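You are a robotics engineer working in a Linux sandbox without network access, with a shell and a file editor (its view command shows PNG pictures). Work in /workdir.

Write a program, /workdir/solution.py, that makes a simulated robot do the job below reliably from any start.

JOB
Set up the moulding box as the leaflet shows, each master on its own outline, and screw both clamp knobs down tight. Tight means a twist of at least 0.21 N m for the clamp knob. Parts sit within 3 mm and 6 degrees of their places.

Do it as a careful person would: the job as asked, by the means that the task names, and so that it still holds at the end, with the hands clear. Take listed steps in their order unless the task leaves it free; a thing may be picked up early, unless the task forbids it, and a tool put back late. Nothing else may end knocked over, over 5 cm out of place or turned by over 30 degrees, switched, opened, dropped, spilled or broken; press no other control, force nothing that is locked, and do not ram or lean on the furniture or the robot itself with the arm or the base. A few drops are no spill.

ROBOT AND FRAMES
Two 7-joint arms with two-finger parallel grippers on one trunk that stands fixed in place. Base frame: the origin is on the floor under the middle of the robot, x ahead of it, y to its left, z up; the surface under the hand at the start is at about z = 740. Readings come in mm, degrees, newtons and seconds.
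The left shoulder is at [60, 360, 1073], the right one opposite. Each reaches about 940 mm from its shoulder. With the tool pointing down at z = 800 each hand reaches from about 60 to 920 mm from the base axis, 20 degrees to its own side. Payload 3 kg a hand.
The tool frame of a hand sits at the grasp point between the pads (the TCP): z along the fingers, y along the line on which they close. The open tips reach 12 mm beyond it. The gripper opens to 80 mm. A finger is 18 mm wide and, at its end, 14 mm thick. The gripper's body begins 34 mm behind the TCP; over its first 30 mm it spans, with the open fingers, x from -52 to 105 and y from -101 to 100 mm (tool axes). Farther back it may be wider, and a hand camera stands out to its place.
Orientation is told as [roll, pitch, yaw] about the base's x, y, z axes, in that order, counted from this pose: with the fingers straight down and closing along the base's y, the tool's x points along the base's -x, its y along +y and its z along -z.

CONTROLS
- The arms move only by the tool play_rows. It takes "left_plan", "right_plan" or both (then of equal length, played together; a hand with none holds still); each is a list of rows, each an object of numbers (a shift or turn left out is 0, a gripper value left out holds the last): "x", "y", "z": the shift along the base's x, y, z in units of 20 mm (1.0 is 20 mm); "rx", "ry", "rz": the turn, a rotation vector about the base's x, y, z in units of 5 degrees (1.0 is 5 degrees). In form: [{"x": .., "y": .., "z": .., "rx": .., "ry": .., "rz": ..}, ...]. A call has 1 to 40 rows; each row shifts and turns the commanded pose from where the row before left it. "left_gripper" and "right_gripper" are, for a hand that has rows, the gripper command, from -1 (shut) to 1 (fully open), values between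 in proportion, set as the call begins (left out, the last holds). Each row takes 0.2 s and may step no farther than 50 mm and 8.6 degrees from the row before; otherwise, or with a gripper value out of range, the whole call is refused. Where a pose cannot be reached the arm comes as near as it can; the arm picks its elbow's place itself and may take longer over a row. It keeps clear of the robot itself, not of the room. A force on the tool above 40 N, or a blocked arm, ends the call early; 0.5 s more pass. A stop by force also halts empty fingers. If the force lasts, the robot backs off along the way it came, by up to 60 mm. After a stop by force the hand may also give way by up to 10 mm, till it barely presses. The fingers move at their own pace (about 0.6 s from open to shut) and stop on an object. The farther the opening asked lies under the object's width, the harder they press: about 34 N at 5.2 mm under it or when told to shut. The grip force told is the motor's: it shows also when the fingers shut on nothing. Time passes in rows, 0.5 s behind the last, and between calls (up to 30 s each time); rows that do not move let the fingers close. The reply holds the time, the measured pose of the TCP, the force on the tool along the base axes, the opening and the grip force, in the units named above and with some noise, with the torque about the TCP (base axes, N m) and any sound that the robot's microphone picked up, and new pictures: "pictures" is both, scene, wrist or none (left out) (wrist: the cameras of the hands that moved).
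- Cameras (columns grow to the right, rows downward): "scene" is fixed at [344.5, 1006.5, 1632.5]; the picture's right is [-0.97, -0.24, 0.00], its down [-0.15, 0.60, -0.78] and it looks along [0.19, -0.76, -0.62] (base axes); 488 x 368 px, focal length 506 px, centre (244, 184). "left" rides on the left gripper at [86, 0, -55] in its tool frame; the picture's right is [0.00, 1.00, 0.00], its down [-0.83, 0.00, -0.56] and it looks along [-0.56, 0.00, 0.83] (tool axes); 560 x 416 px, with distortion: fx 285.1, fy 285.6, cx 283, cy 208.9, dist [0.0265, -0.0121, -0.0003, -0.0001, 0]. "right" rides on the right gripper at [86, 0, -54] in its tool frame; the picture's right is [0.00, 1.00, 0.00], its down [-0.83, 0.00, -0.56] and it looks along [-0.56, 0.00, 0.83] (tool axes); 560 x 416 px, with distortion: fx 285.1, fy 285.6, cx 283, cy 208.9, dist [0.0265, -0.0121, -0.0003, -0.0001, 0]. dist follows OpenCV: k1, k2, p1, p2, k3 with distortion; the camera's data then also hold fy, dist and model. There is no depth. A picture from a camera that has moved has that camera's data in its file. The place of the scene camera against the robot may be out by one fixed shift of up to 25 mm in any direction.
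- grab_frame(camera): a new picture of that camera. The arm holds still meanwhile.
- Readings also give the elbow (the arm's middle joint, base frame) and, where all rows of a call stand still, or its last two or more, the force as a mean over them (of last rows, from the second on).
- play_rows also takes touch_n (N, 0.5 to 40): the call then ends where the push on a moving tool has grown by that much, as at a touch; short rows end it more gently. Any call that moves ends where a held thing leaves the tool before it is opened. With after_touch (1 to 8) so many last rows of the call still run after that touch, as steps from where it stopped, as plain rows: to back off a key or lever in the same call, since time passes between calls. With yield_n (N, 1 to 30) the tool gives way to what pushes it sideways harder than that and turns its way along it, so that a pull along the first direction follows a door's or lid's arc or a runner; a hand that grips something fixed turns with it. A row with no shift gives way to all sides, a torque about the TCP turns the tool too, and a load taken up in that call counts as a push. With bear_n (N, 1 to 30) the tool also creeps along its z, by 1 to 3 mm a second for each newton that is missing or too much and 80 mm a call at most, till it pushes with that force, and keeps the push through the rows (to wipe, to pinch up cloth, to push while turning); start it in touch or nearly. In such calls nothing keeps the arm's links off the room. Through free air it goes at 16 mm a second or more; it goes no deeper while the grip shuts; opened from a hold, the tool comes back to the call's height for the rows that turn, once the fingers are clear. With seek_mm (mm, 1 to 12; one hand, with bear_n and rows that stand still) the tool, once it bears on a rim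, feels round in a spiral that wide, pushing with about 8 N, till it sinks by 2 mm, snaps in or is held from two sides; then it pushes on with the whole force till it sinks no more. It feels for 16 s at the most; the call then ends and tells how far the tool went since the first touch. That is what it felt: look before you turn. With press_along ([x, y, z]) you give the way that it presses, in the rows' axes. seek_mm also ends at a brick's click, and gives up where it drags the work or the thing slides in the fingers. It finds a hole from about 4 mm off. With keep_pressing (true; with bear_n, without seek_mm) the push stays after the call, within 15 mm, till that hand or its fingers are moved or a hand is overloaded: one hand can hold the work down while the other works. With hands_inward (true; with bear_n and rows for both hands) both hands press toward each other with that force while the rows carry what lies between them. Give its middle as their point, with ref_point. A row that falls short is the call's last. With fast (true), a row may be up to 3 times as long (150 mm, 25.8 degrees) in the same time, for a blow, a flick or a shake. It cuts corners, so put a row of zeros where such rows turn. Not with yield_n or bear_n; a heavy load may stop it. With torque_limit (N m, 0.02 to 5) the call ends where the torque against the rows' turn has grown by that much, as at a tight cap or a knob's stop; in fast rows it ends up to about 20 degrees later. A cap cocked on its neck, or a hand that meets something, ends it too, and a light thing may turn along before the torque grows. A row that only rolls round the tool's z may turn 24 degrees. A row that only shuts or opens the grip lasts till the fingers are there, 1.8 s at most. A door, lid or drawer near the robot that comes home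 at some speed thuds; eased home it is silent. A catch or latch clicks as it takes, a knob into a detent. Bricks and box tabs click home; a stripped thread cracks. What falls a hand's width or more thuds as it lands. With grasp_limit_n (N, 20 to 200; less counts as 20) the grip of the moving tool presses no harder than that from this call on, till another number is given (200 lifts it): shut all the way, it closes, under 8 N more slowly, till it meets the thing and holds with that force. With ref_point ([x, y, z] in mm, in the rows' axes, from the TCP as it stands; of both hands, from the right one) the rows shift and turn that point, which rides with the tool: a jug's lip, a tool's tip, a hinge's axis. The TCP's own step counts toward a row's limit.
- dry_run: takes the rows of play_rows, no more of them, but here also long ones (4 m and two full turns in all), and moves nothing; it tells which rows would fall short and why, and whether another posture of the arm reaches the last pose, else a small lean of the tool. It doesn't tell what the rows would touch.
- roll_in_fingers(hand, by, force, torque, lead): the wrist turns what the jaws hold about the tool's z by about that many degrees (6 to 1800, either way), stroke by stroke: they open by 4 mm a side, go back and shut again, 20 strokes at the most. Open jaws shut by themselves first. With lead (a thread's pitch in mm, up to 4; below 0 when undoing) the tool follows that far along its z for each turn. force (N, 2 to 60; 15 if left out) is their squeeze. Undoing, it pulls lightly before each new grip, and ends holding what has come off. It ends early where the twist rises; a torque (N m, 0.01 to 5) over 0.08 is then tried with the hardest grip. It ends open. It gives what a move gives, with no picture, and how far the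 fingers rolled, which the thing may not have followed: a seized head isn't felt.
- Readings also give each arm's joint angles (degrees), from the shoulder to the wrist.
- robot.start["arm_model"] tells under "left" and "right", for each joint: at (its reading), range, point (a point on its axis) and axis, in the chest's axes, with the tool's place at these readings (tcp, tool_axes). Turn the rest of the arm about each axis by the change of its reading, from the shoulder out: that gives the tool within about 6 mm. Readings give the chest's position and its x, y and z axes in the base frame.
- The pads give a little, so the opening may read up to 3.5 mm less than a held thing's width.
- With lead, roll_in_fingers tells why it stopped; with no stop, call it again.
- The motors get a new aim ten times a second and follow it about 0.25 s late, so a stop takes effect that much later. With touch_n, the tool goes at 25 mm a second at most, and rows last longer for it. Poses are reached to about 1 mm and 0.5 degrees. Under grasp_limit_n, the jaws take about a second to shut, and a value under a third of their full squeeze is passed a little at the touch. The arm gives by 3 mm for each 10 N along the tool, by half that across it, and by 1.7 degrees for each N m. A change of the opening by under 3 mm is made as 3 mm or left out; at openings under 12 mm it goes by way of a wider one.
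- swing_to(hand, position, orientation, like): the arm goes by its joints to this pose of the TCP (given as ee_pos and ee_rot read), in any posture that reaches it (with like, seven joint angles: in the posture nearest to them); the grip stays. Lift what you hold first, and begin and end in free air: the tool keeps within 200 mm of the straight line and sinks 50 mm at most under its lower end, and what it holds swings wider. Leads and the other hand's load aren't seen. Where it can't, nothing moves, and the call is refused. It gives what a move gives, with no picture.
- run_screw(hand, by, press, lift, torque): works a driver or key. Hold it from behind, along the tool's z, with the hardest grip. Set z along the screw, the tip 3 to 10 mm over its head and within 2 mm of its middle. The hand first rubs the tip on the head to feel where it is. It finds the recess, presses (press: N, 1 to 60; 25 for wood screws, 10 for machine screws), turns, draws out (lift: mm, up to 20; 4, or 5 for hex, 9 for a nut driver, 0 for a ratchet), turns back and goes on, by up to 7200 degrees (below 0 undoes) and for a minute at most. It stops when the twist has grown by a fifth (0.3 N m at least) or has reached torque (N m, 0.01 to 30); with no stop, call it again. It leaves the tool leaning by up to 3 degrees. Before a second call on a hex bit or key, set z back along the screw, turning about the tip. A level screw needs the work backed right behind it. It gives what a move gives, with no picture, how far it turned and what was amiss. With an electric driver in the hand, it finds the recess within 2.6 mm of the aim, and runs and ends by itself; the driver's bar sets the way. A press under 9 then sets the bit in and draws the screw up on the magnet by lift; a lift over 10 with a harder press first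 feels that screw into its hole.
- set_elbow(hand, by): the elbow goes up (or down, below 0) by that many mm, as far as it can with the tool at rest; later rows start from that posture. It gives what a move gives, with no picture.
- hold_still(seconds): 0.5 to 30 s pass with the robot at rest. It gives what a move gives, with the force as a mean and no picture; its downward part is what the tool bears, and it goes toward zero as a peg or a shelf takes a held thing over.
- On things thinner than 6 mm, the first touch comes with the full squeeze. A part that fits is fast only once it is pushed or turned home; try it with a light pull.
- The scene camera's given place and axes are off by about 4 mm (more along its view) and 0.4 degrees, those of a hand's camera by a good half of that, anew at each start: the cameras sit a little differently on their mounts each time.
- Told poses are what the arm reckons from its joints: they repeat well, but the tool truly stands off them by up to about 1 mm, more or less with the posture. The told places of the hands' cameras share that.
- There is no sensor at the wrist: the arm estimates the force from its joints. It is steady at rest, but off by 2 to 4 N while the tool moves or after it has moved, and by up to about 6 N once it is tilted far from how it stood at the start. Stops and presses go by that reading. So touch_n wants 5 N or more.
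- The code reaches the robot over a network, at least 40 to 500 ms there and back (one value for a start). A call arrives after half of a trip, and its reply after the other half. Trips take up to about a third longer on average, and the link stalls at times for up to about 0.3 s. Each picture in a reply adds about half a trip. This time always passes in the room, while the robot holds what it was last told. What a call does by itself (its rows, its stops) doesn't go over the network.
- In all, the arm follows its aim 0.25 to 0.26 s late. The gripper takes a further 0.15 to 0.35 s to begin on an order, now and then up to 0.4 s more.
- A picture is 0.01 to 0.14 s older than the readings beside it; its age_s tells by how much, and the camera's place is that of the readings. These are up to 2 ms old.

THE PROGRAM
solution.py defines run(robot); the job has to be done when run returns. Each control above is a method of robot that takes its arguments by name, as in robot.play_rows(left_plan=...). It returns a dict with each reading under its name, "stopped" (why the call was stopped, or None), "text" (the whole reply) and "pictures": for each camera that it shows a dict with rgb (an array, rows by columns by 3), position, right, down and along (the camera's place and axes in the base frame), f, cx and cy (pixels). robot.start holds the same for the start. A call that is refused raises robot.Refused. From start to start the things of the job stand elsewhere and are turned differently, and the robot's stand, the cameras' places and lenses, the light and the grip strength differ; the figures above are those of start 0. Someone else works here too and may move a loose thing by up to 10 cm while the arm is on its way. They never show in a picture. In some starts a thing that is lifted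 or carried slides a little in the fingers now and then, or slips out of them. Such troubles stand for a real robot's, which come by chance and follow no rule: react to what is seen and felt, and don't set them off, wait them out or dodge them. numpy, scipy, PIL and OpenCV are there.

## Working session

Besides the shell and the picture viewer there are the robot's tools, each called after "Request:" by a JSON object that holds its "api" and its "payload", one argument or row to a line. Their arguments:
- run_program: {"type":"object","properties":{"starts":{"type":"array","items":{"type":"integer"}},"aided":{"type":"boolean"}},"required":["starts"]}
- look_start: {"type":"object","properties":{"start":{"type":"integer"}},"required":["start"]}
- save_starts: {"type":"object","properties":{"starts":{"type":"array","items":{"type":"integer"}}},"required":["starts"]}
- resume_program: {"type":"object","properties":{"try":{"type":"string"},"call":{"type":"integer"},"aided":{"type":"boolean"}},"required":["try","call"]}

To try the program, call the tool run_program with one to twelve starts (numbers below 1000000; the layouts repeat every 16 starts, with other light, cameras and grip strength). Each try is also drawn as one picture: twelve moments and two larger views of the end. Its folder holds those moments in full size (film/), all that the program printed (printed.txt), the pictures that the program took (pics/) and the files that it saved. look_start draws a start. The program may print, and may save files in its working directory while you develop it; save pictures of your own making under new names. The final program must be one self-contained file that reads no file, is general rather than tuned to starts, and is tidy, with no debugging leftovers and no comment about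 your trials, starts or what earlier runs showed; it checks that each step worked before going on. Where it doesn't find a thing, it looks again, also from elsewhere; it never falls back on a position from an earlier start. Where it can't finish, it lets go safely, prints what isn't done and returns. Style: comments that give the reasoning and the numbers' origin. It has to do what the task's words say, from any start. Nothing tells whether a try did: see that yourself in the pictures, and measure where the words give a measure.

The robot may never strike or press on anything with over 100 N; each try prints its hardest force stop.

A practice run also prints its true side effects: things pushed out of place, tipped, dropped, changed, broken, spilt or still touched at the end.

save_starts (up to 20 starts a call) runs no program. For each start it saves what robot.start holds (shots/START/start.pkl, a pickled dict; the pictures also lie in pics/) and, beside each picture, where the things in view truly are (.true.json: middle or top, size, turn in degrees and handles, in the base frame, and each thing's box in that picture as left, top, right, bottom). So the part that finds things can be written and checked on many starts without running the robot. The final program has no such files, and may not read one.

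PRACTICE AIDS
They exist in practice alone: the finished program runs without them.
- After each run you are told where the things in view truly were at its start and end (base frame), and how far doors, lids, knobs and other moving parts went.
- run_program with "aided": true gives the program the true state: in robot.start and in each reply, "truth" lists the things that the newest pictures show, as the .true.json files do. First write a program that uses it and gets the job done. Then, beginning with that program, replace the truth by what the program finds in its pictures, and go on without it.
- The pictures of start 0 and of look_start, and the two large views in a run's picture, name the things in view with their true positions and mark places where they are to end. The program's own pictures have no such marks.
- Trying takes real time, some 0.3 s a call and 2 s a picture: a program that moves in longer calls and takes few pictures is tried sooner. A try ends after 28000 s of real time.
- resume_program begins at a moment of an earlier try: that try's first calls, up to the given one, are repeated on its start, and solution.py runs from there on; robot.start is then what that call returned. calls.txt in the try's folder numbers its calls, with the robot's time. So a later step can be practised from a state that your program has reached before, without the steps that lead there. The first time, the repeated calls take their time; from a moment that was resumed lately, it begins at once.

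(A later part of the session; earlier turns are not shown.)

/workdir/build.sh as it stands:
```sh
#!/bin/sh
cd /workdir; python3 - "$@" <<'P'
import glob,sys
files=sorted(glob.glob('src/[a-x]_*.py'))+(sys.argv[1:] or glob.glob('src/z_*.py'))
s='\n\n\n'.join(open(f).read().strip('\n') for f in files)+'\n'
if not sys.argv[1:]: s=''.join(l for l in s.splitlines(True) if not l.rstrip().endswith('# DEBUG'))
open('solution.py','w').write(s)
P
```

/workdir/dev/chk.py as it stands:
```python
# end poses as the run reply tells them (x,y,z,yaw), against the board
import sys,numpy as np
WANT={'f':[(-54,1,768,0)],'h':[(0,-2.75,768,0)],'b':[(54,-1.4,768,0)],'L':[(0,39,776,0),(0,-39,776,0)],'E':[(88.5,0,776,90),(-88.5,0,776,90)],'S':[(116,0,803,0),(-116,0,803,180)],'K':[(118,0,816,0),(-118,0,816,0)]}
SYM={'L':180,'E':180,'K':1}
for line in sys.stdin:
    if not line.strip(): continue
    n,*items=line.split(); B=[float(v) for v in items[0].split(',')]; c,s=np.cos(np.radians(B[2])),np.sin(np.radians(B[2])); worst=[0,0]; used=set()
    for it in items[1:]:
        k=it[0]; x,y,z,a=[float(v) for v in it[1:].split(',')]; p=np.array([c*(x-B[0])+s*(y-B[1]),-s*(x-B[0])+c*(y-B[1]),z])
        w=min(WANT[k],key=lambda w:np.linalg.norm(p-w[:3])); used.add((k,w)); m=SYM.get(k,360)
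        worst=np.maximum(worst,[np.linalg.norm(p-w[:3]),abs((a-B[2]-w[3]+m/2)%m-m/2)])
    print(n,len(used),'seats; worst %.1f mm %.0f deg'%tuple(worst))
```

View /workdir/runs/027_start365/film.png

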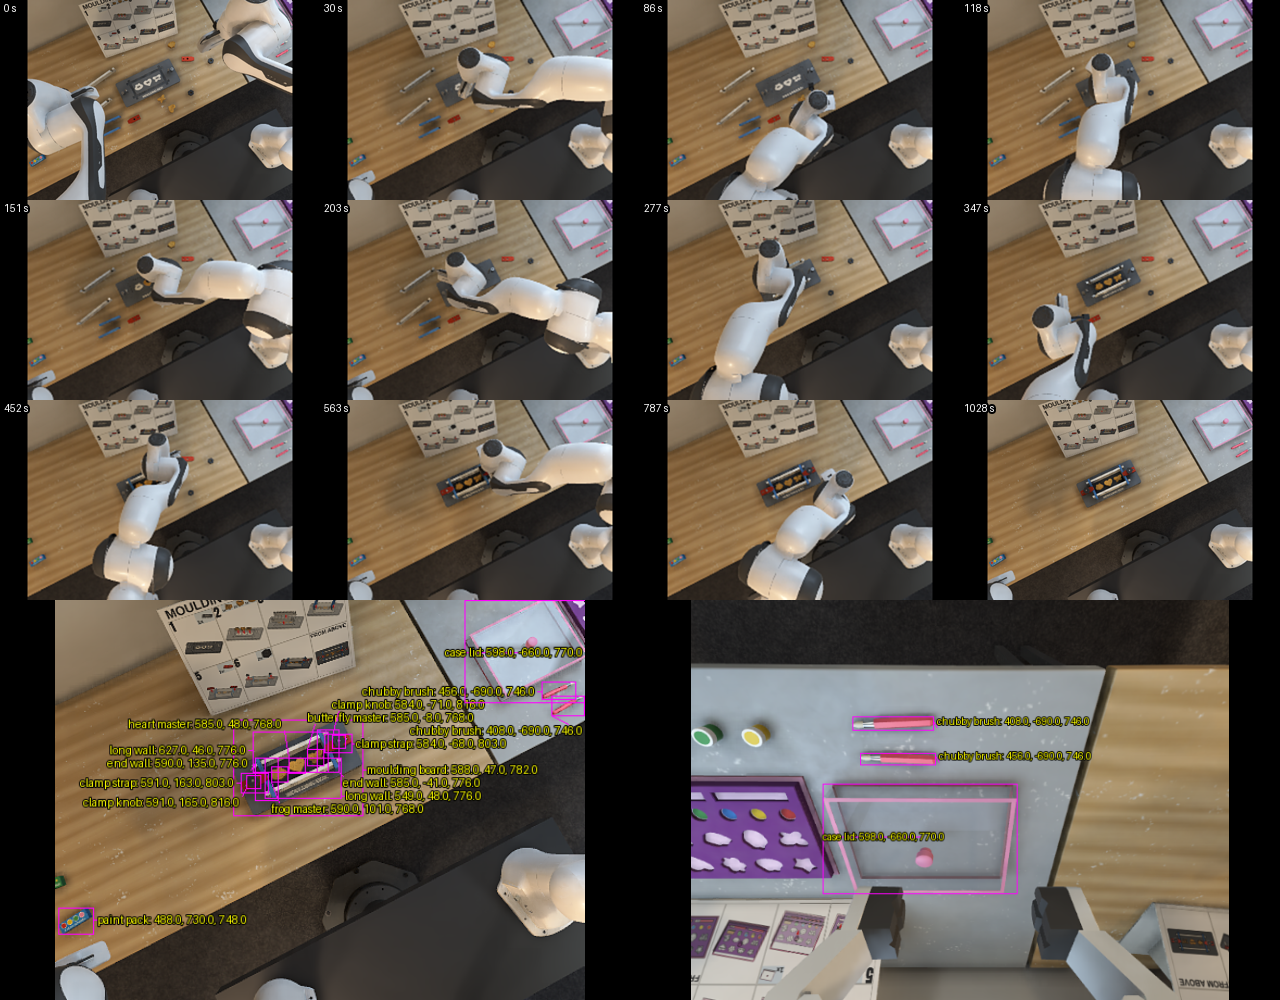

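Request:
{"api": "run_program", "payload": {
  "starts": [349,367,368,369,370,371,372,373,374,375,376,377]
}}

```text
start 349: the program ran to its end; ended at 966 s after 258 calls; force stops 0; side effects: none; picture: runs/028_start349/film.png
truly, at the start (base frame, mm): moulding board middle [593.0, 50.0, 782.0], turned -91.0 degrees; frog master middle [724.0, -161.0, 749.0], turned 85.0 degrees; heart master middle [416.0, 1.0, 749.0], turned 131.0 degrees; butterfly master middle [482.0, 23.0, 749.0], turned -74.0 degrees; long wall middle [720.0, 278.0, 762.0], turned -80.0 degrees; end wall middle [447.0, 340.0, 762.0], turned -91.0 degrees; clamp strap middle [452.0, 203.0, 745.0], turned -91.0 degrees; long wall middle [579.0, 364.0, 762.0], turned -78.0 degrees; end wall middle [500.0, 313.0, 762.0], turned -93.0 degrees; clamp strap middle [614.0, -203.0, 745.0], turned 65.0 degrees; clamp knob middle [441.0, -128.0, 748.0], turned 157.0 degrees; clamp knob middle [546.0, -307.0, 748.0], turned -100.0 degrees; leaflet middle [891.0, -27.0, 873.0], turned -97.0 degrees
truly, at the end (base frame, mm): moulding board middle [590.0, 50.0, 782.0], turned -91.0 degrees; frog master middle [592.0, 104.0, 768.0], turned -90.0 degrees; heart master middle [587.0, 51.0, 768.0], turned -92.0 degrees; butterfly master middle [588.0, -4.0, 768.0], turned -91.0 degrees; long wall middle [629.0, 50.0, 776.0], turned -91.0 degrees; end wall middle [589.0, -37.0, 776.0], turned 179.0 degrees; clamp strap middle [589.0, -66.0, 803.0], turned -91.0 degrees; long wall middle [551.0, 51.0, 776.0], turned -91.0 degrees; end wall middle [592.0, 138.0, 776.0], turned -1.0 degrees; clamp strap middle [592.0, 165.0, 803.0], turned 89.0 degrees; clamp knob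 middle [592.0, 168.0, 816.0], turned 127.0 degrees; clamp knob middle [588.0, -68.0, 816.0], turned -52.0 degrees; chubby brush middle [408.0, -690.0, 746.0], turned -87.0 degrees; chubby brush middle [456.0, -690.0, 746.0], turned -92.0 degrees; case lid middle [598.0, -660.0, 770.0], turned -90.0 degrees

start 367: the program ran to its end; ended at 991 s after 313 calls; force stops 0; side effects: none; picture: runs/028_start367/film.png
truly, at the start (base frame, mm): moulding board middle [656.0, 122.0, 782.0], turned -8.0 degrees; frog master middle [639.0, -169.0, 749.0], turned -86.0 degrees; heart master middle [902.0, -231.0, 749.0], turned -79.0 degrees; butterfly master middle [800.0, -36.0, 749.0], turned 44.0 degrees; long wall middle [657.0, 413.0, 762.0], turned -100.0 degrees; end wall middle [547.0, 289.0, 762.0], turned -81.0 degrees; clamp strap middle [479.0, 317.0, 745.0], turned -54.0 degrees; long wall middle [725.0, 420.0, 762.0], turned -99.0 degrees; end wall middle [600.0, 315.0, 762.0], turned -99.0 degrees; clamp strap middle [746.0, -222.0, 745.0], turned -69.0 degrees; clamp knob middle [651.0, -102.0, 748.0], turned 85.0 degrees; clamp knob middle [708.0, -14.0, 748.0], turned -105.0 degrees; leaflet middle [978.0, 163.0, 873.0], turned -88.0 degrees
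truly, at the end (base frame, mm): moulding board middle [653.0, 121.0, 782.0], turned -8.0 degrees; frog master middle [600.0, 130.0, 768.0], turned -9.0 degrees; heart master middle [652.0, 118.0, 768.0], turned -9.0 degrees; butterfly master middle [706.0, 112.0, 768.0], turned -9.0 degrees; long wall middle [647.0, 82.0, 776.0], turned -8.0 degrees; end wall middle [740.0, 108.0, 776.0], turned -98.0 degrees; clamp strap middle [767.0, 105.0, 803.0], turned -8.0 degrees; long wall middle [658.0, 159.0, 776.0], turned -8.0 degrees; end wall middle [565.0, 133.0, 776.0], turned -98.0 degrees; clamp strap middle [538.0, 137.0, 803.0], turned 172.0 degrees; clamp knob middle [769.0, 104.0, 816.0], turned 150.0 degrees; clamp knob middle [536.0, 137.0, 816.0], turned -27.0 degrees; chubby brush middle [508.0, -640.0, 746.0], turned -87.0 degrees; chubby brush middle [556.0, -640.0, 746.0], turned -92.0 degrees; case lid middle [698.0, -610.0, 770.0], turned -90.0 degrees

start 368: the program ran to its end; ended at 1116 s after 325 calls; force stops 0; side effects: none; picture: runs/028_start368/film.png
truly, at the start (base frame, mm): moulding board middle [611.0, 3.0, 782.0], turned -99.0 degrees; frog master middle [647.0, -378.0, 749.0], turned -129.0 degrees; heart master middle [888.0, -273.0, 749.0], turned 2.0 degrees; butterfly master middle [518.0, -272.0, 749.0], turned -138.0 degrees; long wall middle [798.0, 220.0, 762.0], turned -95.0 degrees; end wall middle [655.0, 270.0, 762.0], turned -88.0 degrees; clamp strap middle [478.0, 99.0, 745.0], turned -102.0 degrees; long wall middle [724.0, 320.0, 762.0], turned -94.0 degrees; end wall middle [517.0, 281.0, 762.0], turned -110.0 degrees; clamp strap middle [717.0, -219.0, 745.0], turned -159.0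 degrees; clamp knob middle [794.0, -170.0, 748.0], turned 156.0 degrees; clamp knob middle [928.0, -202.0, 748.0], turned 2.0 degrees; leaflet middle [966.0, 80.0, 873.0], turned -97.0 degrees
truly, at the end (base frame, mm): moulding board middle [606.0, 5.0, 782.0], turned -99.0 degrees; frog master middle [616.0, 58.0, 768.0], turned -99.0 degrees; heart master middle [604.0, 6.0, 768.0], turned -99.0 degrees; butterfly master middle [597.0, -49.0, 768.0], turned -99.0 degrees; long wall middle [645.0, 0.0, 776.0], turned -99.0 degrees; end wall middle [593.0, -82.0, 776.0], turned -8.0 degrees; clamp strap middle [623.0, 119.0, 803.0], turned 81.0 degrees; long wall middle [568.0, 11.0, 776.0], turned -99.0 degrees; end wall middle [620.0, 92.0, 776.0], turned -9.0 degrees; clamp strap middle [589.0, -109.0, 803.0], turned -99.0 degrees; clamp knob middle [588.0, -112.0, 816.0], turned -179.0 degrees; clamp knob middle [624.0, 122.0, 816.0], turned 122.0 degrees; chubby brush middle [508.0, -690.0, 746.0], turned -87.0 degrees; chubby brush middle [556.0, -690.0, 746.0], turned -92.0 degrees; paint pack middle [588.0, 730.0, 748.0], turned -85.0 degrees; case lid middle [698.0, -660.0, 770.0], turned -90.0 degrees
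Trouble: the long wall slipped out of the fingers.

start 369: the program ran to its end; ended at 980 s after 278 calls; force stops 0; side effects: none; picture: runs/028_start369/film.png
truly, at the start (base frame, mm): moulding board middle [653.0, 40.0, 782.0], turned -93.0 degrees; frog master middle [669.0, -237.0, 749.0], turned -36.0 degrees; heart master middle [512.0, -212.0, 749.0], turned -4.0 degrees; butterfly master middle [830.0, -203.0, 749.0], turned 126.0 degrees; long wall middle [625.0, 382.0, 762.0], turned -76.0 degrees; end wall middle [488.0, 381.0, 762.0], turned -69.0 degrees; clamp strap middle [501.0, 128.0, 745.0], turned 110.0 degrees; long wall middle [723.0, 343.0, 762.0], turned -88.0 degrees; end wall middle [571.0, 361.0, 762.0], turned -91.0 degrees; clamp strap middle [523.0, 261.0, 745.0], turned 101.0 degrees; clamp knob middle [490.0, -40.0, 748.0], turned -152.0 degrees; clamp knob middle [508.0, -290.0, 748.0], turned -102.0 degrees; leaflet middle [895.0, 78.0, 873.0], turned -81.0 degrees
truly, at the end (base frame, mm): moulding board middle [647.0, 38.0, 782.0], turned -93.0 degrees; frog master middle [651.0, 92.0, 768.0], turned -93.0 degrees; heart master middle [644.0, 38.0, 768.0], turned -93.0 degrees; butterfly master middle [643.0, -16.0, 768.0], turned -93.0 degrees; long wall middle [686.0, 35.0, 776.0], turned -93.0 degrees; end wall middle [651.0, 125.0, 776.0], turned -3.0 degrees; clamp strap middle [641.0, -78.0, 803.0], turned -93.0 degrees; long wall middle [608.0, 39.0, 776.0], turned -93.0 degrees; end wall middle [643.0, -50.0, 776.0], turned -3.0 degrees; clamp strap middle [653.0, 153.0, 803.0], turned 87.0 degrees; clamp knob middle [653.0, 155.0, 816.0], turned 130.0 degrees; clamp knob middle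 [641.0, -80.0, 816.0], turned -176.0 degrees; chubby brush middle [458.0, -640.0, 746.0], turned -87.0 degrees; chubby brush middle [506.0, -640.0, 746.0], turned -92.0 degrees; paint pack middle [538.0, 780.0, 748.0], turned -85.0 degrees; case lid middle [648.0, -610.0, 770.0], turned -90.0 degrees

start 370: the program ran to its end; ended at 935 s after 257 calls; force stops 0; side effects: none; picture: runs/028_start370/film.png
truly, at the start (base frame, mm): moulding board middle [698.0, 80.0, 782.0], turned -90.0 degrees; frog master middle [597.0, -130.0, 749.0], turned 74.0 degrees; heart master middle [809.0, 87.0, 749.0], turned 179.0 degrees; butterfly master middle [542.0, 47.0, 749.0], turned -38.0 degrees; long wall middle [652.0, 409.0, 762.0], turned -93.0 degrees; end wall middle [479.0, 377.0, 762.0], turned -90.0 degrees; clamp strap middle [505.0, 172.0, 745.0], turned -144.0 degrees; long wall middle [708.0, 423.0, 762.0], turned -92.0 degrees; end wall middle [581.0, 282.0, 762.0], turned -110.0 degrees; clamp strap middle [549.0, -303.0, 745.0], turned -115.0 degrees; clamp knob middle [544.0, -45.0, 748.0], turned 28.0 degrees; clamp knob middle [822.0, -105.0, 748.0], turned 55.0 degrees
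truly, at the end (base frame, mm): moulding board middle [697.0, 80.0, 782.0], turned -90.0 degrees; frog master middle [698.0, 134.0, 768.0], turned -89.0 degrees; heart master middle [694.0, 81.0, 768.0], turned -90.0 degrees; butterfly master middle [696.0, 26.0, 768.0], turned -91.0 degrees; long wall middle [658.0, 80.0, 776.0], turned -90.0 degrees; end wall middle [697.0, -8.0, 776.0], turned 0.0 degrees; clamp strap middle [697.0, 195.0, 803.0], turned 90.0 degrees; long wall middle [736.0, 80.0, 776.0], turned -90.0 degrees; end wall middle [697.0, 168.0, 776.0], turned 0.0 degrees; clamp strap middle [697.0, -36.0, 803.0], turned -90.0 degrees; clamp knob middle [697.0, 198.0, 816.0], turned -50.0 degrees; clamp knob middle [697.0, -38.0, 816.0], turned -50.0 degrees; chubby brush middle [508.0, -640.0, 746.0], turned -87.0 degrees; chubby brush middle [556.0, -640.0, 746.0], turned -92.0 degrees; paint pack middle [588.0, 780.0, 748.0], turned -85.0 degrees; case lid middle [698.0, -610.0, 770.0], turned -90.0 degrees

start 371: the program ran to its end; ended at 1059 s after 275 calls; force stops 0; side effects: none; picture: runs/028_start371/film.png
truly, at the start (base frame, mm): moulding board middle [635.0, 177.0, 782.0], turned -117.0 degrees; frog master middle [624.0, -75.0, 749.0], turned 31.0 degrees; heart master middle [552.0, -135.0, 749.0], turned -178.0 degrees; butterfly master middle [424.0, 262.0, 749.0], turned -147.0 degrees; long wall middle [624.0, 534.0, 762.0], turned -85.0 degrees; end wall middle [481.0, 508.0, 762.0], turned -72.0 degrees; clamp strap middle [445.0, 353.0, 745.0], turned 63.0 degrees; long wall middle [689.0, 533.0, 762.0], turned -91.0 degrees; end wall middle [576.0, 516.0, 762.0], turned -80.0 degrees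; clamp strap middle [459.0, -131.0, 745.0], turned -88.0 degrees; clamp knob middle [771.0, -140.0, 748.0], turned -151.0 degrees; clamp knob middle [521.0, -69.0, 748.0], turned -81.0 degrees
truly, at the end (base frame, mm): moulding board middle [631.0, 178.0, 782.0], turned -116.0 degrees; frog master middle [656.0, 226.0, 768.0], turned -116.0 degrees; heart master middle [629.0, 180.0, 768.0], turned -117.0 degrees; butterfly master middle [605.0, 130.0, 768.0], turned -117.0 degrees; long wall middle [666.0, 160.0, 776.0], turned -116.0 degrees; end wall middle [593.0, 99.0, 776.0], turned -26.0 degrees; clamp strap middle [682.0, 281.0, 803.0], turned 64.0 degrees; long wall middle [596.0, 195.0, 776.0], turned -116.0 degrees; end wall middle [669.0, 257.0, 776.0], turned -26.0 degrees; clamp strap middle [581.0, 74.0, 803.0], turned -116.0 degrees; clamp knob middle [579.0, 72.0, 816.0], turned -137.0 degrees; clamp knob middle [682.0, 284.0, 816.0], turned -139.0 degrees; chubby brush middle [458.0, -540.0, 746.0], turned -87.0 degrees; chubby brush middle [506.0, -540.0, 746.0], turned -92.0 degrees; case lid middle [648.0, -510.0, 770.0], turned -90.0 degrees; paint pack middle [538.0, 880.0, 748.0], turned -85.0 degrees

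start 372: the program ran to its end; ended at 990 s after 276 calls; force stops 0; side effects: none; picture: runs/028_start372/film.png
truly, at the start (base frame, mm): moulding board middle [722.0, 141.0, 782.0], turned -86.0 degrees; frog master middle [627.0, -197.0, 749.0], turned 49.0 degrees; heart master middle [752.0, -157.0, 749.0], turned -128.0 degrees; butterfly master middle [793.0, -261.0, 749.0], turned 34.0 degrees; long wall middle [689.0, 432.0, 762.0], turned -91.0 degrees; end wall middle [541.0, 456.0, 762.0], turned -102.0 degrees; clamp strap middle [514.0, 84.0, 745.0], turned 145.0 degrees; long wall middle [798.0, 467.0, 762.0], turned -111.0 degrees; end wall middle [586.0, 435.0, 762.0], turned -95.0 degrees; clamp strap middle [576.0, 274.0, 745.0], turned 159.0 degrees; clamp knob middle [804.0, -92.0, 748.0], turned 8.0 degrees; clamp knob middle [541.0, -48.0, 748.0], turned 152.0 degrees
truly, at the end (base frame, mm): moulding board middle [719.0, 141.0, 782.0], turned -86.0 degrees; frog master middle [717.0, 194.0, 768.0], turned -86.0 degrees; heart master middle [716.0, 142.0, 768.0], turned -86.0 degrees; butterfly master middle [722.0, 87.0, 768.0], turned -85.0 degrees; long wall middle [680.0, 138.0, 776.0], turned -86.0 degrees; end wall middle [725.0, 54.0, 776.0], turned 4.0 degrees; clamp strap middle [727.0, 26.0, 803.0], turned -85.0 degrees; long wall middle [758.0, 144.0, 776.0], turned -86.0 degrees; end wall middle [713.0, 229.0, 776.0], turned 4.0 degrees; clamp strap middle [712.0, 257.0, 803.0], turned 95.0 degrees; clamp knob middle [728.0, 23.0, 816.0], turned 15.0 degrees; clamp knob middle [711.0, 259.0, 816.0], turned 132.0 degrees; chubby brush middle [508.0, -590.0, 746.0], turned -87.0 degrees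; chubby brush middle [556.0, -590.0, 746.0], turned -92.0 degrees; case lid middle [698.0, -560.0, 770.0], turned -90.0 degrees

start 373: the program ran to its end; ended at 1024 s after 268 calls; force stops 0; side effects: none; picture: runs/028_start373/film.png
truly, at the start (base frame, mm): moulding board middle [737.0, 46.0, 782.0], turned 88.0 degrees; frog master middle [566.0, -296.0, 749.0], turned 23.0 degrees; heart master middle [551.0, -210.0, 749.0], turned -34.0 degrees; butterfly master middle [848.0, -202.0, 749.0], turned 113.0 degrees; long wall middle [690.0, 428.0, 762.0], turned -78.0 degrees; end wall middle [556.0, 387.0, 762.0], turned -115.0 degrees; clamp strap middle [590.0, -124.0, 745.0], turned 46.0 degrees; long wall middle [799.0, 407.0, 762.0], turned -127.0 degrees; end wall middle [636.0, 350.0, 762.0], turned -89.0 degrees; clamp strap middle [578.0, -24.0, 745.0], turned 151.0 degrees; clamp knob middle [549.0, 75.0, 748.0], turned -165.0 degrees; clamp knob middle [650.0, -309.0, 748.0], turned -64.0 degrees
truly, at the end (base frame, mm): moulding board middle [735.0, 45.0, 782.0], turned 88.0 degrees; frog master middle [731.0, -8.0, 768.0], turned 88.0 degrees; heart master middle [737.0, 45.0, 768.0], turned 87.0 degrees; butterfly master middle [738.0, 100.0, 768.0], turned 87.0 degrees; long wall middle [774.0, 44.0, 776.0], turned -92.0 degrees; end wall middle [732.0, -43.0, 776.0], turned 178.0 degrees; clamp strap middle [739.0, 161.0, 803.0], turned 88.0 degrees; long wall middle [696.0, 46.0, 776.0], turned 88.0 degrees; end wall middle [738.0, 133.0, 776.0], turned -2.0 degrees; clamp strap middle [731.0, -70.0, 803.0], turned -92.0 degrees; clamp knob middle [739.0, 163.0, 816.0], turned -174.0 degrees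; clamp knob middle [731.0, -72.0, 816.0], turned -54.0 degrees; chubby brush middle [508.0, -640.0, 746.0], turned -87.0 degrees; chubby brush middle [556.0, -640.0, 746.0], turned -92.0 degrees; case lid middle [698.0, -610.0, 770.0], turned -90.0 degrees

start 374: the program ran to its end; ended at 964 s after 278 calls; force stops 1, the hardest at 40 N; side effects: none; picture: runs/028_start374/film.png
truly, at the start (base frame, mm): moulding board middle [688.0, 110.0, 782.0], turned -86.0 degrees; frog master middle [515.0, -279.0, 749.0], turned 169.0 degrees; heart master middle [468.0, -100.0, 749.0], turned 78.0 degrees; butterfly master middle [650.0, -123.0, 749.0], turned -66.0 degrees; long wall middle [645.0, 428.0, 762.0], turned -79.0 degrees; end wall middle [469.0, 357.0, 762.0], turned -73.0 degrees; clamp strap middle [561.0, -143.0, 745.0], turned 17.0 degrees; long wall middle [744.0, 450.0, 762.0], turned -89.0 degrees; end wall middle [587.0, 359.0, 762.0], turned -104.0 degrees; clamp strap middle [529.0, 41.0, 745.0], turned 144.0 degrees; clamp knob middle [726.0, -192.0, 748.0], turned 56.0 degrees; clamp knob middle [630.0, -251.0, 748.0], turned 168.0 degrees; leaflet middle [893.0, 132.0, 873.0], turned -88.0 degrees
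truly, at the end (base frame, mm): moulding board middle [684.0, 110.0, 782.0], turned -86.0 degrees; frog master middle [681.0, 164.0, 768.0], turned -86.0 degrees; heart master middle [681.0, 109.0, 768.0], turned -86.0 degrees; butterfly master middle [686.0, 55.0, 768.0], turned -87.0 degrees; long wall middle [645.0, 106.0, 776.0], turned -86.0 degrees; end wall middle [690.0, 22.0, 776.0], turned 4.0 degrees; clamp strap middle [692.0, -5.0, 803.0], turned -86.0 degrees; long wall middle [723.0, 112.0, 776.0], turned -86.0 degrees; end wall middle [677.0, 197.0, 776.0], turned 4.0 degrees; clamp strap middle [676.0, 226.0, 803.0], turned 94.0 degrees; clamp knob middle [675.0, 227.0, 816.0], turned 70.0 degrees; clamp knob middle [692.0, -8.0, 816.0], turned -106.0 degrees; chubby brush middle [458.0, -590.0, 746.0], turned -87.0 degrees; chubby brush middle [506.0, -590.0, 746.0], turned -92.0 degrees; case lid middle [648.0, -560.0, 770.0], turned -90.0 degrees; paint pack middle [538.0, 830.0, 748.0], turned -85.0 degrees

start 375: the program ran to its end; ended at 962 s after 262 calls; force stops 0; side effects: none; picture: runs/028_start375/film.png
truly, at the start (base frame, mm): moulding board middle [659.0, 49.0, 782.0], turned -93.0 degrees; frog master middle [511.0, -187.0, 749.0], turned 48.0 degrees; heart master middle [595.0, -202.0, 749.0], turned 104.0 degrees; butterfly master middle [717.0, -340.0, 749.0], turned 36.0 degrees; long wall middle [696.0, 365.0, 762.0], turned -95.0 degrees; end wall middle [519.0, 210.0, 762.0], turned -81.0 degrees; clamp strap middle [563.0, 440.0, 745.0], turned 30.0 degrees; long wall middle [792.0, 318.0, 762.0], turned -85.0 degrees; end wall middle [631.0, 322.0, 762.0], turned -95.0 degrees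; clamp strap middle [723.0, -245.0, 745.0], turned 44.0 degrees; clamp knob middle [518.0, -328.0, 748.0], turned 94.0 degrees; clamp knob middle [778.0, -27.0, 748.0], turned 177.0 degrees
truly, at the end (base frame, mm): moulding board middle [658.0, 49.0, 782.0], turned -94.0 degrees; frog master middle [663.0, 102.0, 768.0], turned -95.0 degrees; heart master middle [655.0, 50.0, 768.0], turned -95.0 degrees; butterfly master middle [653.0, -5.0, 768.0], turned -93.0 degrees; long wall middle [619.0, 52.0, 776.0], turned -94.0 degrees; end wall middle [664.0, 137.0, 776.0], turned -4.0 degrees; clamp strap middle [650.0, -66.0, 803.0], turned -94.0 degrees; long wall middle [697.0, 47.0, 776.0], turned -94.0 degrees; end wall middle [652.0, -39.0, 776.0], turned -4.0 degrees; clamp strap middle [666.0, 164.0, 803.0], turned 86.0 degrees; clamp knob middle [666.0, 167.0, 816.0], turned 3.0 degrees; clamp knob middle [649.0, -69.0, 816.0], turned 64.0 degrees; chubby brush middle [508.0, -690.0, 746.0], turned -87.0 degrees; chubby brush middle [556.0, -690.0, 746.0], turned -92.0 degrees; paint pack middle [588.0, 730.0, 748.0], turned -85.0 degrees; case lid middle [698.0, -660.0, 770.0], turned -90.0 degrees
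truly, parts that move: pink kit box right front ear turns from 90 (shut) to 0 (open) degrees: -0 at the start, -0 to -0 on the way, -0 at the end

start 376: the program ran to its end; ended at 1057 s after 330 calls; force stops 0; side effects: none; picture: runs/028_start376/film.png
truly, at the start (base frame, mm): moulding board middle [714.0, -28.0, 782.0], turned -94.0 degrees; frog master middle [561.0, -55.0, 749.0], turned 63.0 degrees; heart master middle [712.0, -360.0, 749.0], turned -80.0 degrees; butterfly master middle [742.0, -263.0, 749.0], turned -144.0 degrees; long wall middle [673.0, 303.0, 762.0], turned -101.0 degrees; end wall middle [499.0, 281.0, 762.0], turned -87.0 degrees; clamp strap middle [580.0, 107.0, 745.0], turned -87.0 degrees; long wall middle [792.0, 254.0, 762.0], turned -107.0 degrees; end wall middle [602.0, 313.0, 762.0], turned -94.0 degrees; clamp strap middle [556.0, 175.0, 745.0], turned -1.0 degrees; clamp knob middle [571.0, -264.0, 748.0], turned -12.0 degrees; clamp knob middle [629.0, -259.0, 748.0], turned -133.0 degrees
truly, at the end (base frame, mm): moulding board middle [712.0, -29.0, 782.0], turned -93.0 degrees; frog master middle [716.0, 25.0, 768.0], turned -93.0 degrees; heart master middle [710.0, -29.0, 768.0], turned -93.0 degrees; butterfly master middle [708.0, -84.0, 768.0], turned -93.0 degrees; long wall middle [673.0, -28.0, 776.0], turned -93.0 degrees; end wall middle [708.0, -117.0, 776.0], turned 178.0 degrees; clamp strap middle [706.0, -145.0, 803.0], turned -93.0 degrees; long wall middle [751.0, -31.0, 776.0], turned -93.0 degrees; end wall middle [716.0, 59.0, 776.0], turned -3.0 degrees; clamp strap middle [718.0, 86.0, 803.0], turned 88.0 degrees; clamp knob middle [707.0, -147.0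, 816.0], turned 8.0 degrees; clamp knob middle [718.0, 89.0, 816.0], turned -117.0 degrees; chubby brush middle [508.0, -740.0, 746.0], turned -87.0 degrees; paint pack middle [588.0, 680.0, 748.0], turned -85.0 degrees; chubby brush middle [556.0, -740.0, 746.0], turned -92.0 degrees; pink kit box right front ear middle [560.0, 821.0, 741.0], turned to -0.0 degrees (shut 90.0, open 0.0)
truly, parts that move: pink kit box right front ear turns from 90 (shut) to 0 (open) degrees: -0 at the start, -0 to -0 on the way, -0 at the end; pink kit box back wall turns from 90 (shut) to 0 (open) degrees: -0 at the start, -0 to -0 on the way, -0 at the end; pink kit box lid turns from 90 (shut) to 0 (open) degrees: -0 at the start, -0 to -0 on the way, -0 at the end; pink kit box front wall turns from 90 (shut) to 0 (open) degrees: -0 at the start, -0 to -0 on the way, -0 at the end; pink kit box right side turns from 90 (shut) to 0 (open) degrees: 0 at the start, 0 to 0 on the way, 0 at the end; pink kit box right back ear turns from 90 (shut) to 0 (open) degrees: 0 at the start, 0 to 0 on the way, 0 at the end; pink kit box right lid wing turns from 90 (shut) to 0 (open) degrees: 0 at the start, 0 to 0 on the way, 0 at the end
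Trouble: the butterfly master is no longer where it was.

start 377: the program ran to its end; ended at 1060 s after 288 calls; force stops 0; side effects: none; picture: runs/028_start377/film.png
truly, at the start (base frame, mm): moulding board middle [671.0, 199.0, 782.0], turned 86.0 degrees; frog master middle [547.0, -42.0, 749.0], turned -155.0 degrees; heart master middle [796.0, 150.0, 749.0], turned -99.0 degrees; butterfly master middle [842.0, -38.0, 749.0], turned 92.0 degrees; long wall middle [677.0, 493.0, 762.0], turned -82.0 degrees; end wall middle [546.0, 501.0, 762.0], turned -115.0 degrees; clamp strap middle [513.0, 599.0, 745.0], turned -144.0 degrees; long wall middle [796.0, 415.0, 762.0], turned -89.0 degrees; end wall middle [610.0, 522.0, 762.0], turned -103.0 degrees; clamp strap middle [525.0, 372.0, 745.0], turned -165.0 degrees; clamp knob middle [533.0, -217.0, 748.0], turned 100.0 degrees; clamp knob middle [656.0, -95.0, 748.0], turned -81.0 degrees
truly, at the end (base frame, mm): moulding board middle [670.0, 199.0, 782.0], turned 86.0 degrees; frog master middle [665.0, 145.0, 768.0], turned 86.0 degrees; heart master middle [673.0, 199.0, 768.0], turned 86.0 degrees; butterfly master middle [675.0, 253.0, 768.0], turned 85.0 degrees; long wall middle [708.0, 197.0, 776.0], turned -94.0 degrees; end wall middle [664.0, 111.0, 776.0], turned 176.0 degrees; clamp strap middle [678.0, 314.0, 803.0], turned 86.0 degrees; long wall middle [631.0, 202.0, 776.0], turned -94.0 degrees; end wall middle [676.0, 287.0, 776.0], turned 176.0 degrees; clamp strap middle [662.0, 84.0, 803.0], turned -94.0 degrees; clamp knob middle [662.0, 81.0, 816.0], turned 125.0 degrees; clamp knob middle [678.0, 317.0, 816.0], turned -113.0 degrees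; chubby brush middle [508.0, -540.0, 746.0], turned -87.0 degrees; chubby brush middle [556.0, -540.0, 746.0], turned -92.0 degrees; case lid middle [698.0, -510.0, 770.0], turned -90.0 degrees; paint pack middle [588.0, 880.0, 748.0], turned -85.0 degrees
truly, parts that move: pink kit box right side turns from 90 (shut) to 0 (open) degrees: 0 at the start, 0 to 0 on the way, 0 at the end
```

```bash
cd /workdir; python3 dev/chk.py <<'E'
349 590,50,-91 f592,104,768,-90 h587,51,768,-92 b588,-4,768,-91 L629,50,776,-91 E589,-37,776,179 S589,-66,803,-91 L551,51,776,-91 E592,138,776,-1 S592,165,803,89 K592,168,816,0 K588,-68,816,0
367 653,121,-8 f600,130,768,-9 h652,118,768,-9 b706,112,768,-9 L647,82,776,-8 E740,108,776,-98 S767,105,803,-8 L658,159,776,-8 E565,133,776,-98 S538,137,803,172 K769,104,816,0 K536,137,816,0
368 606,5,-99 f616,58,768,-99 h604,6,768,-99 b597,-49,768,-99 L645,0,776,-99 E593,-82,776,-8 S623,119,803,81 L568,11,776,-99 E620,92,776,-9 S589,-109,803,-99 K588,-112,816,0 K624,122,816,0
369 647,38,-93 f651,92,768,-93 h644,38,768,-93 b643,-16,768,-93 L686,35,776,-93 E651,125,776,-3 S641,-78,803,-93 L608,39,776,-93 E643,-50,776,-3 S653,153,803,87 K653,155,816,0 K641,-80,816,0
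370 697,80,-90 f698,134,768,-89 h694,81,768,-90 b696,26,768,-91 L658,80,776,-90 E697,-8,776,0 S697,195,803,90 L736,80,776,-90 E697,168,776,0 S697,-36,803,-90 K697,198,816,0 K697,-38,816,0
371 631,178,-116 f656,226,768,-116 h629,180,768,-117 b605,130,768,-117 L666,160,776,-116 E593,99,776,-26 S682,281,803,64 L596,195,776,-116 E669,257,776,-26 S581,74,803,-116 K579,72,816,0 K682,284,816,0
372 719,141,-86 f717,194,768,-86 h716,142,768,-86 b722,87,768,-85 L680,138,776,-86 E725,54,776,4 S727,26,803,-85 L758,144,776,-86 E713,229,776,4 S712,257,803,95 K728,23,816,0 K711,259,816,0
373 735,45,88 f731,-8,768,88 h737,45,768,87 b738,100,768,87 L774,44,776,-92 E732,-43,776,178 S739,161,803,88 L696,46,776,88 E738,133,776,-2 S731,-70,803,-92 K739,163,816,0 K731,-72,816,0
374 684,110,-86 f681,164,768,-86 h681,109,768,-86 b686,55,768,-87 L645,106,776,-86 E690,22,776,4 S692,-5,803,-86 L723,112,776,-86 E677,197,776,4 S676,226,803,94 K675,227,816,0 K692,-8,816,0
375 658,49,-94 f663,102,768,-95 h655,50,768,-95 b653,-5,768,-93 L619,52,776,-94 E664,137,776,-4 S650,-66,803,-94 L697,47,776,-94 E652,-39,776,-4 S666,164,803,86 K666,167,816,0 K649,-69,816,0
376 712,-29,-93 f716,25,768,-93 h710,-29,768,-93 b708,-84,768,-93 L673,-28,776,-93 E708,-117,776,178 S706,-145,803,-93 L751,-31,776,-93 E716,59,776,-3 S718,86,803,88 K707,-147,816,0 K718,89,816,0
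377 670,199,86 f665,145,768,86 h673,199,768,86 b675,253,768,85 L708,197,776,-94 E664,111,776,176 S678,314,803,86 L631,202,776,-94 E676,287,776,176 S662,84,803,-94 K662,81,816,0 K678,317,816,0
E
awk '{d=$2-p; p=$2; if (d>9 || NF>4) print $0, "  dt", d}' runs/028_start374/calls.txt | head -40; grep -l "force above\|FORCE" runs/02[1-4]*/replies.txt | head
```

```text
349 11 seats; worst 1.6 mm 1 deg
367 11 seats; worst 1.0 mm 1 deg
368 11 seats; worst 1.3 mm 1 deg
369 11 seats; worst 1.5 mm 0 deg
370 11 seats; worst 1.0 mm 1 deg
371 11 seats; worst 1.3 mm 1 deg
372 11 seats; worst 1.3 mm 1 deg
373 11 seats; worst 1.5 mm 1 deg
374 11 seats; worst 1.5 mm 1 deg
375 11 seats; worst 0.8 mm 1 deg
376 11 seats; worst 1.2 mm 1 deg
377 11 seats; worst 1.2 mm 1 deg
30 74.9 s set_elbow   dt 20.8
216 540.9 s roll_in_fingers   dt 54.5
218 598.1 s roll_in_fingers   dt 56.4
220 658.9 s roll_in_fingers   dt 60.1
222 672.7 s roll_in_fingers   dt 13.1
224 685.7 s set_elbow   dt 11.3
260 814.0 s roll_in_fingers   dt 54.4
262 878.4 s roll_in_fingers   dt 63.6
264 930.3 s roll_in_fingers   dt 51.2
266 944.0 s roll_in_fingers   dt 13
```

View /workdir/runs/028_start374/film.png

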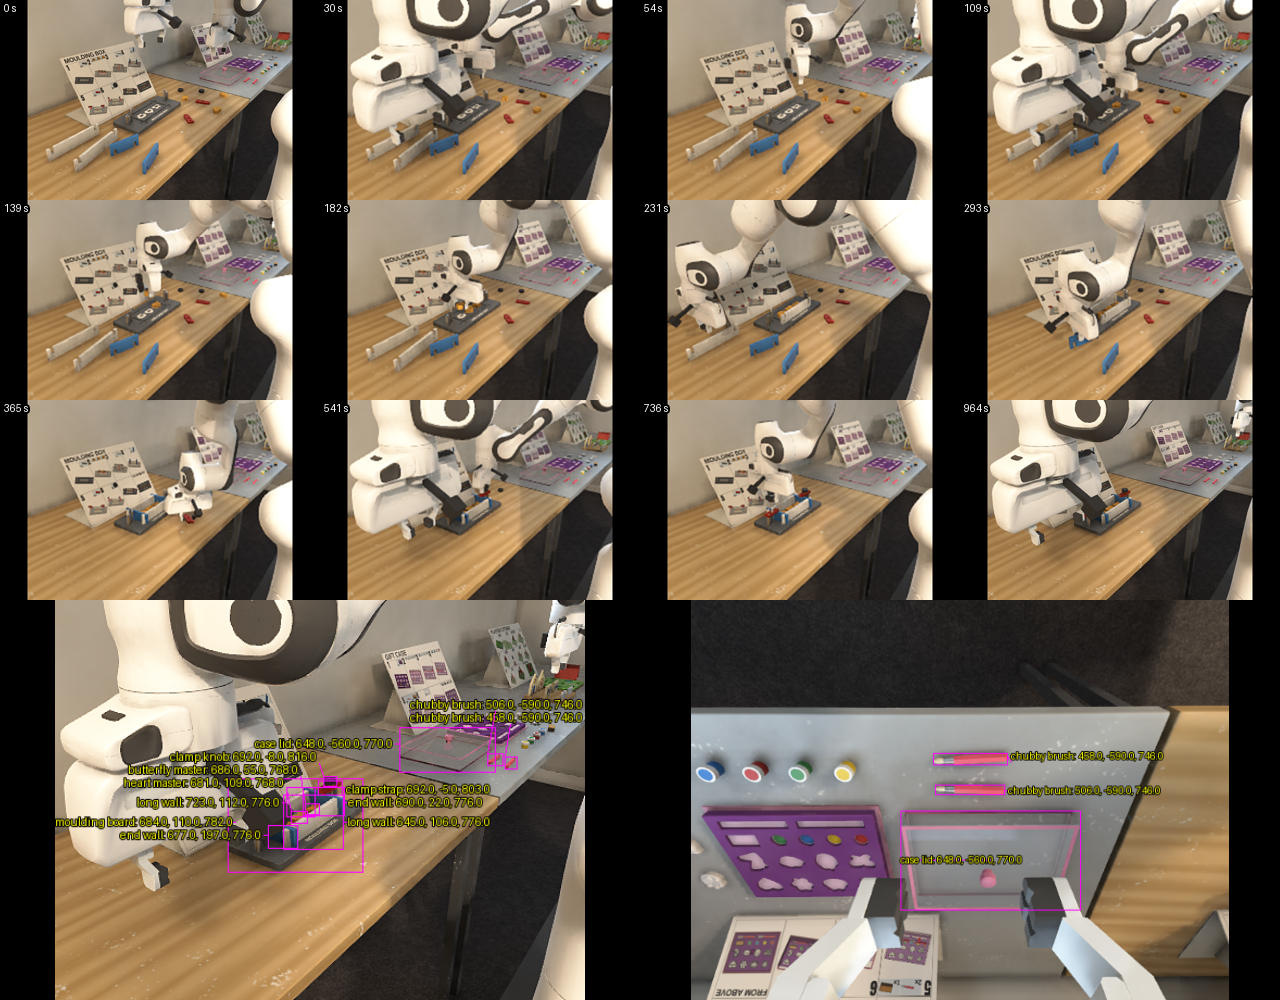

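```bash
cd /workdir; cp solution.py dev/final_028.py
./build.sh dev/tail.py
```

```text
(no output)
```

Request:
{"api": "run_program", "payload": {
  "starts": [374],
  "aided": true
}}

```text
start 374: the program ran to its end; ended at 1041 s after 299 calls; force stops 1, the hardest at 40 N; side effects: none; picture: runs/029_start374/film.png
truly, at the start (base frame, mm): moulding board middle [688.0, 110.0, 782.0], turned -86.0 degrees; frog master middle [515.0, -279.0, 749.0], turned 169.0 degrees; heart master middle [468.0, -100.0, 749.0], turned 78.0 degrees; butterfly master middle [650.0, -123.0, 749.0], turned -66.0 degrees; long wall middle [645.0, 428.0, 762.0], turned -79.0 degrees; end wall middle [469.0, 357.0, 762.0], turned -73.0 degrees; clamp strap middle [561.0, -143.0, 745.0], turned 17.0 degrees; long wall middle [744.0, 450.0, 762.0], turned -89.0 degrees; end wall middle [587.0, 359.0, 762.0], turned -104.0 degrees; clamp strap middle [529.0, 41.0, 745.0], turned 144.0 degrees; clamp knob middle [726.0, -192.0, 748.0], turned 56.0 degrees; clamp knob middle [630.0, -251.0, 748.0], turned 168.0 degrees; leaflet middle [893.0, 132.0, 873.0], turned -88.0 degrees
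truly, at the end (base frame, mm): moulding board middle [682.0, 114.0, 782.0], turned -86.0 degrees; frog master middle [679.0, 167.0, 768.0], turned -86.0 degrees; heart master middle [679.0, 114.0, 768.0], turned -86.0 degrees; butterfly master middle [685.0, 60.0, 768.0], turned -86.0 degrees; long wall middle [643.0, 111.0, 776.0], turned -86.0 degrees; end wall middle [688.0, 26.0, 776.0], turned 4.0 degrees; clamp strap middle [689.0, -1.0, 803.0], turned -86.0 degrees; long wall middle [721.0, 117.0, 776.0], turned -86.0 degrees; end wall middle [676.0, 202.0, 776.0], turned 4.0 degrees; clamp strap middle [674.0, 229.0, 803.0], turned 95.0 degrees; clamp knob middle [674.0, 232.0, 816.0], turned 73.0 degrees; clamp knob middle [690.0, -4.0, 816.0], turned -163.0 degrees; chubby brush middle [458.0, -590.0, 746.0], turned -87.0 degrees; chubby brush middle [506.0, -590.0, 746.0], turned -92.0 degrees; case lid middle [648.0, -560.0, 770.0], turned -90.0 degrees; paint pack middle [538.0, 830.0, 748.0], turned -85.0 degrees
undone 0 troubles 1
```

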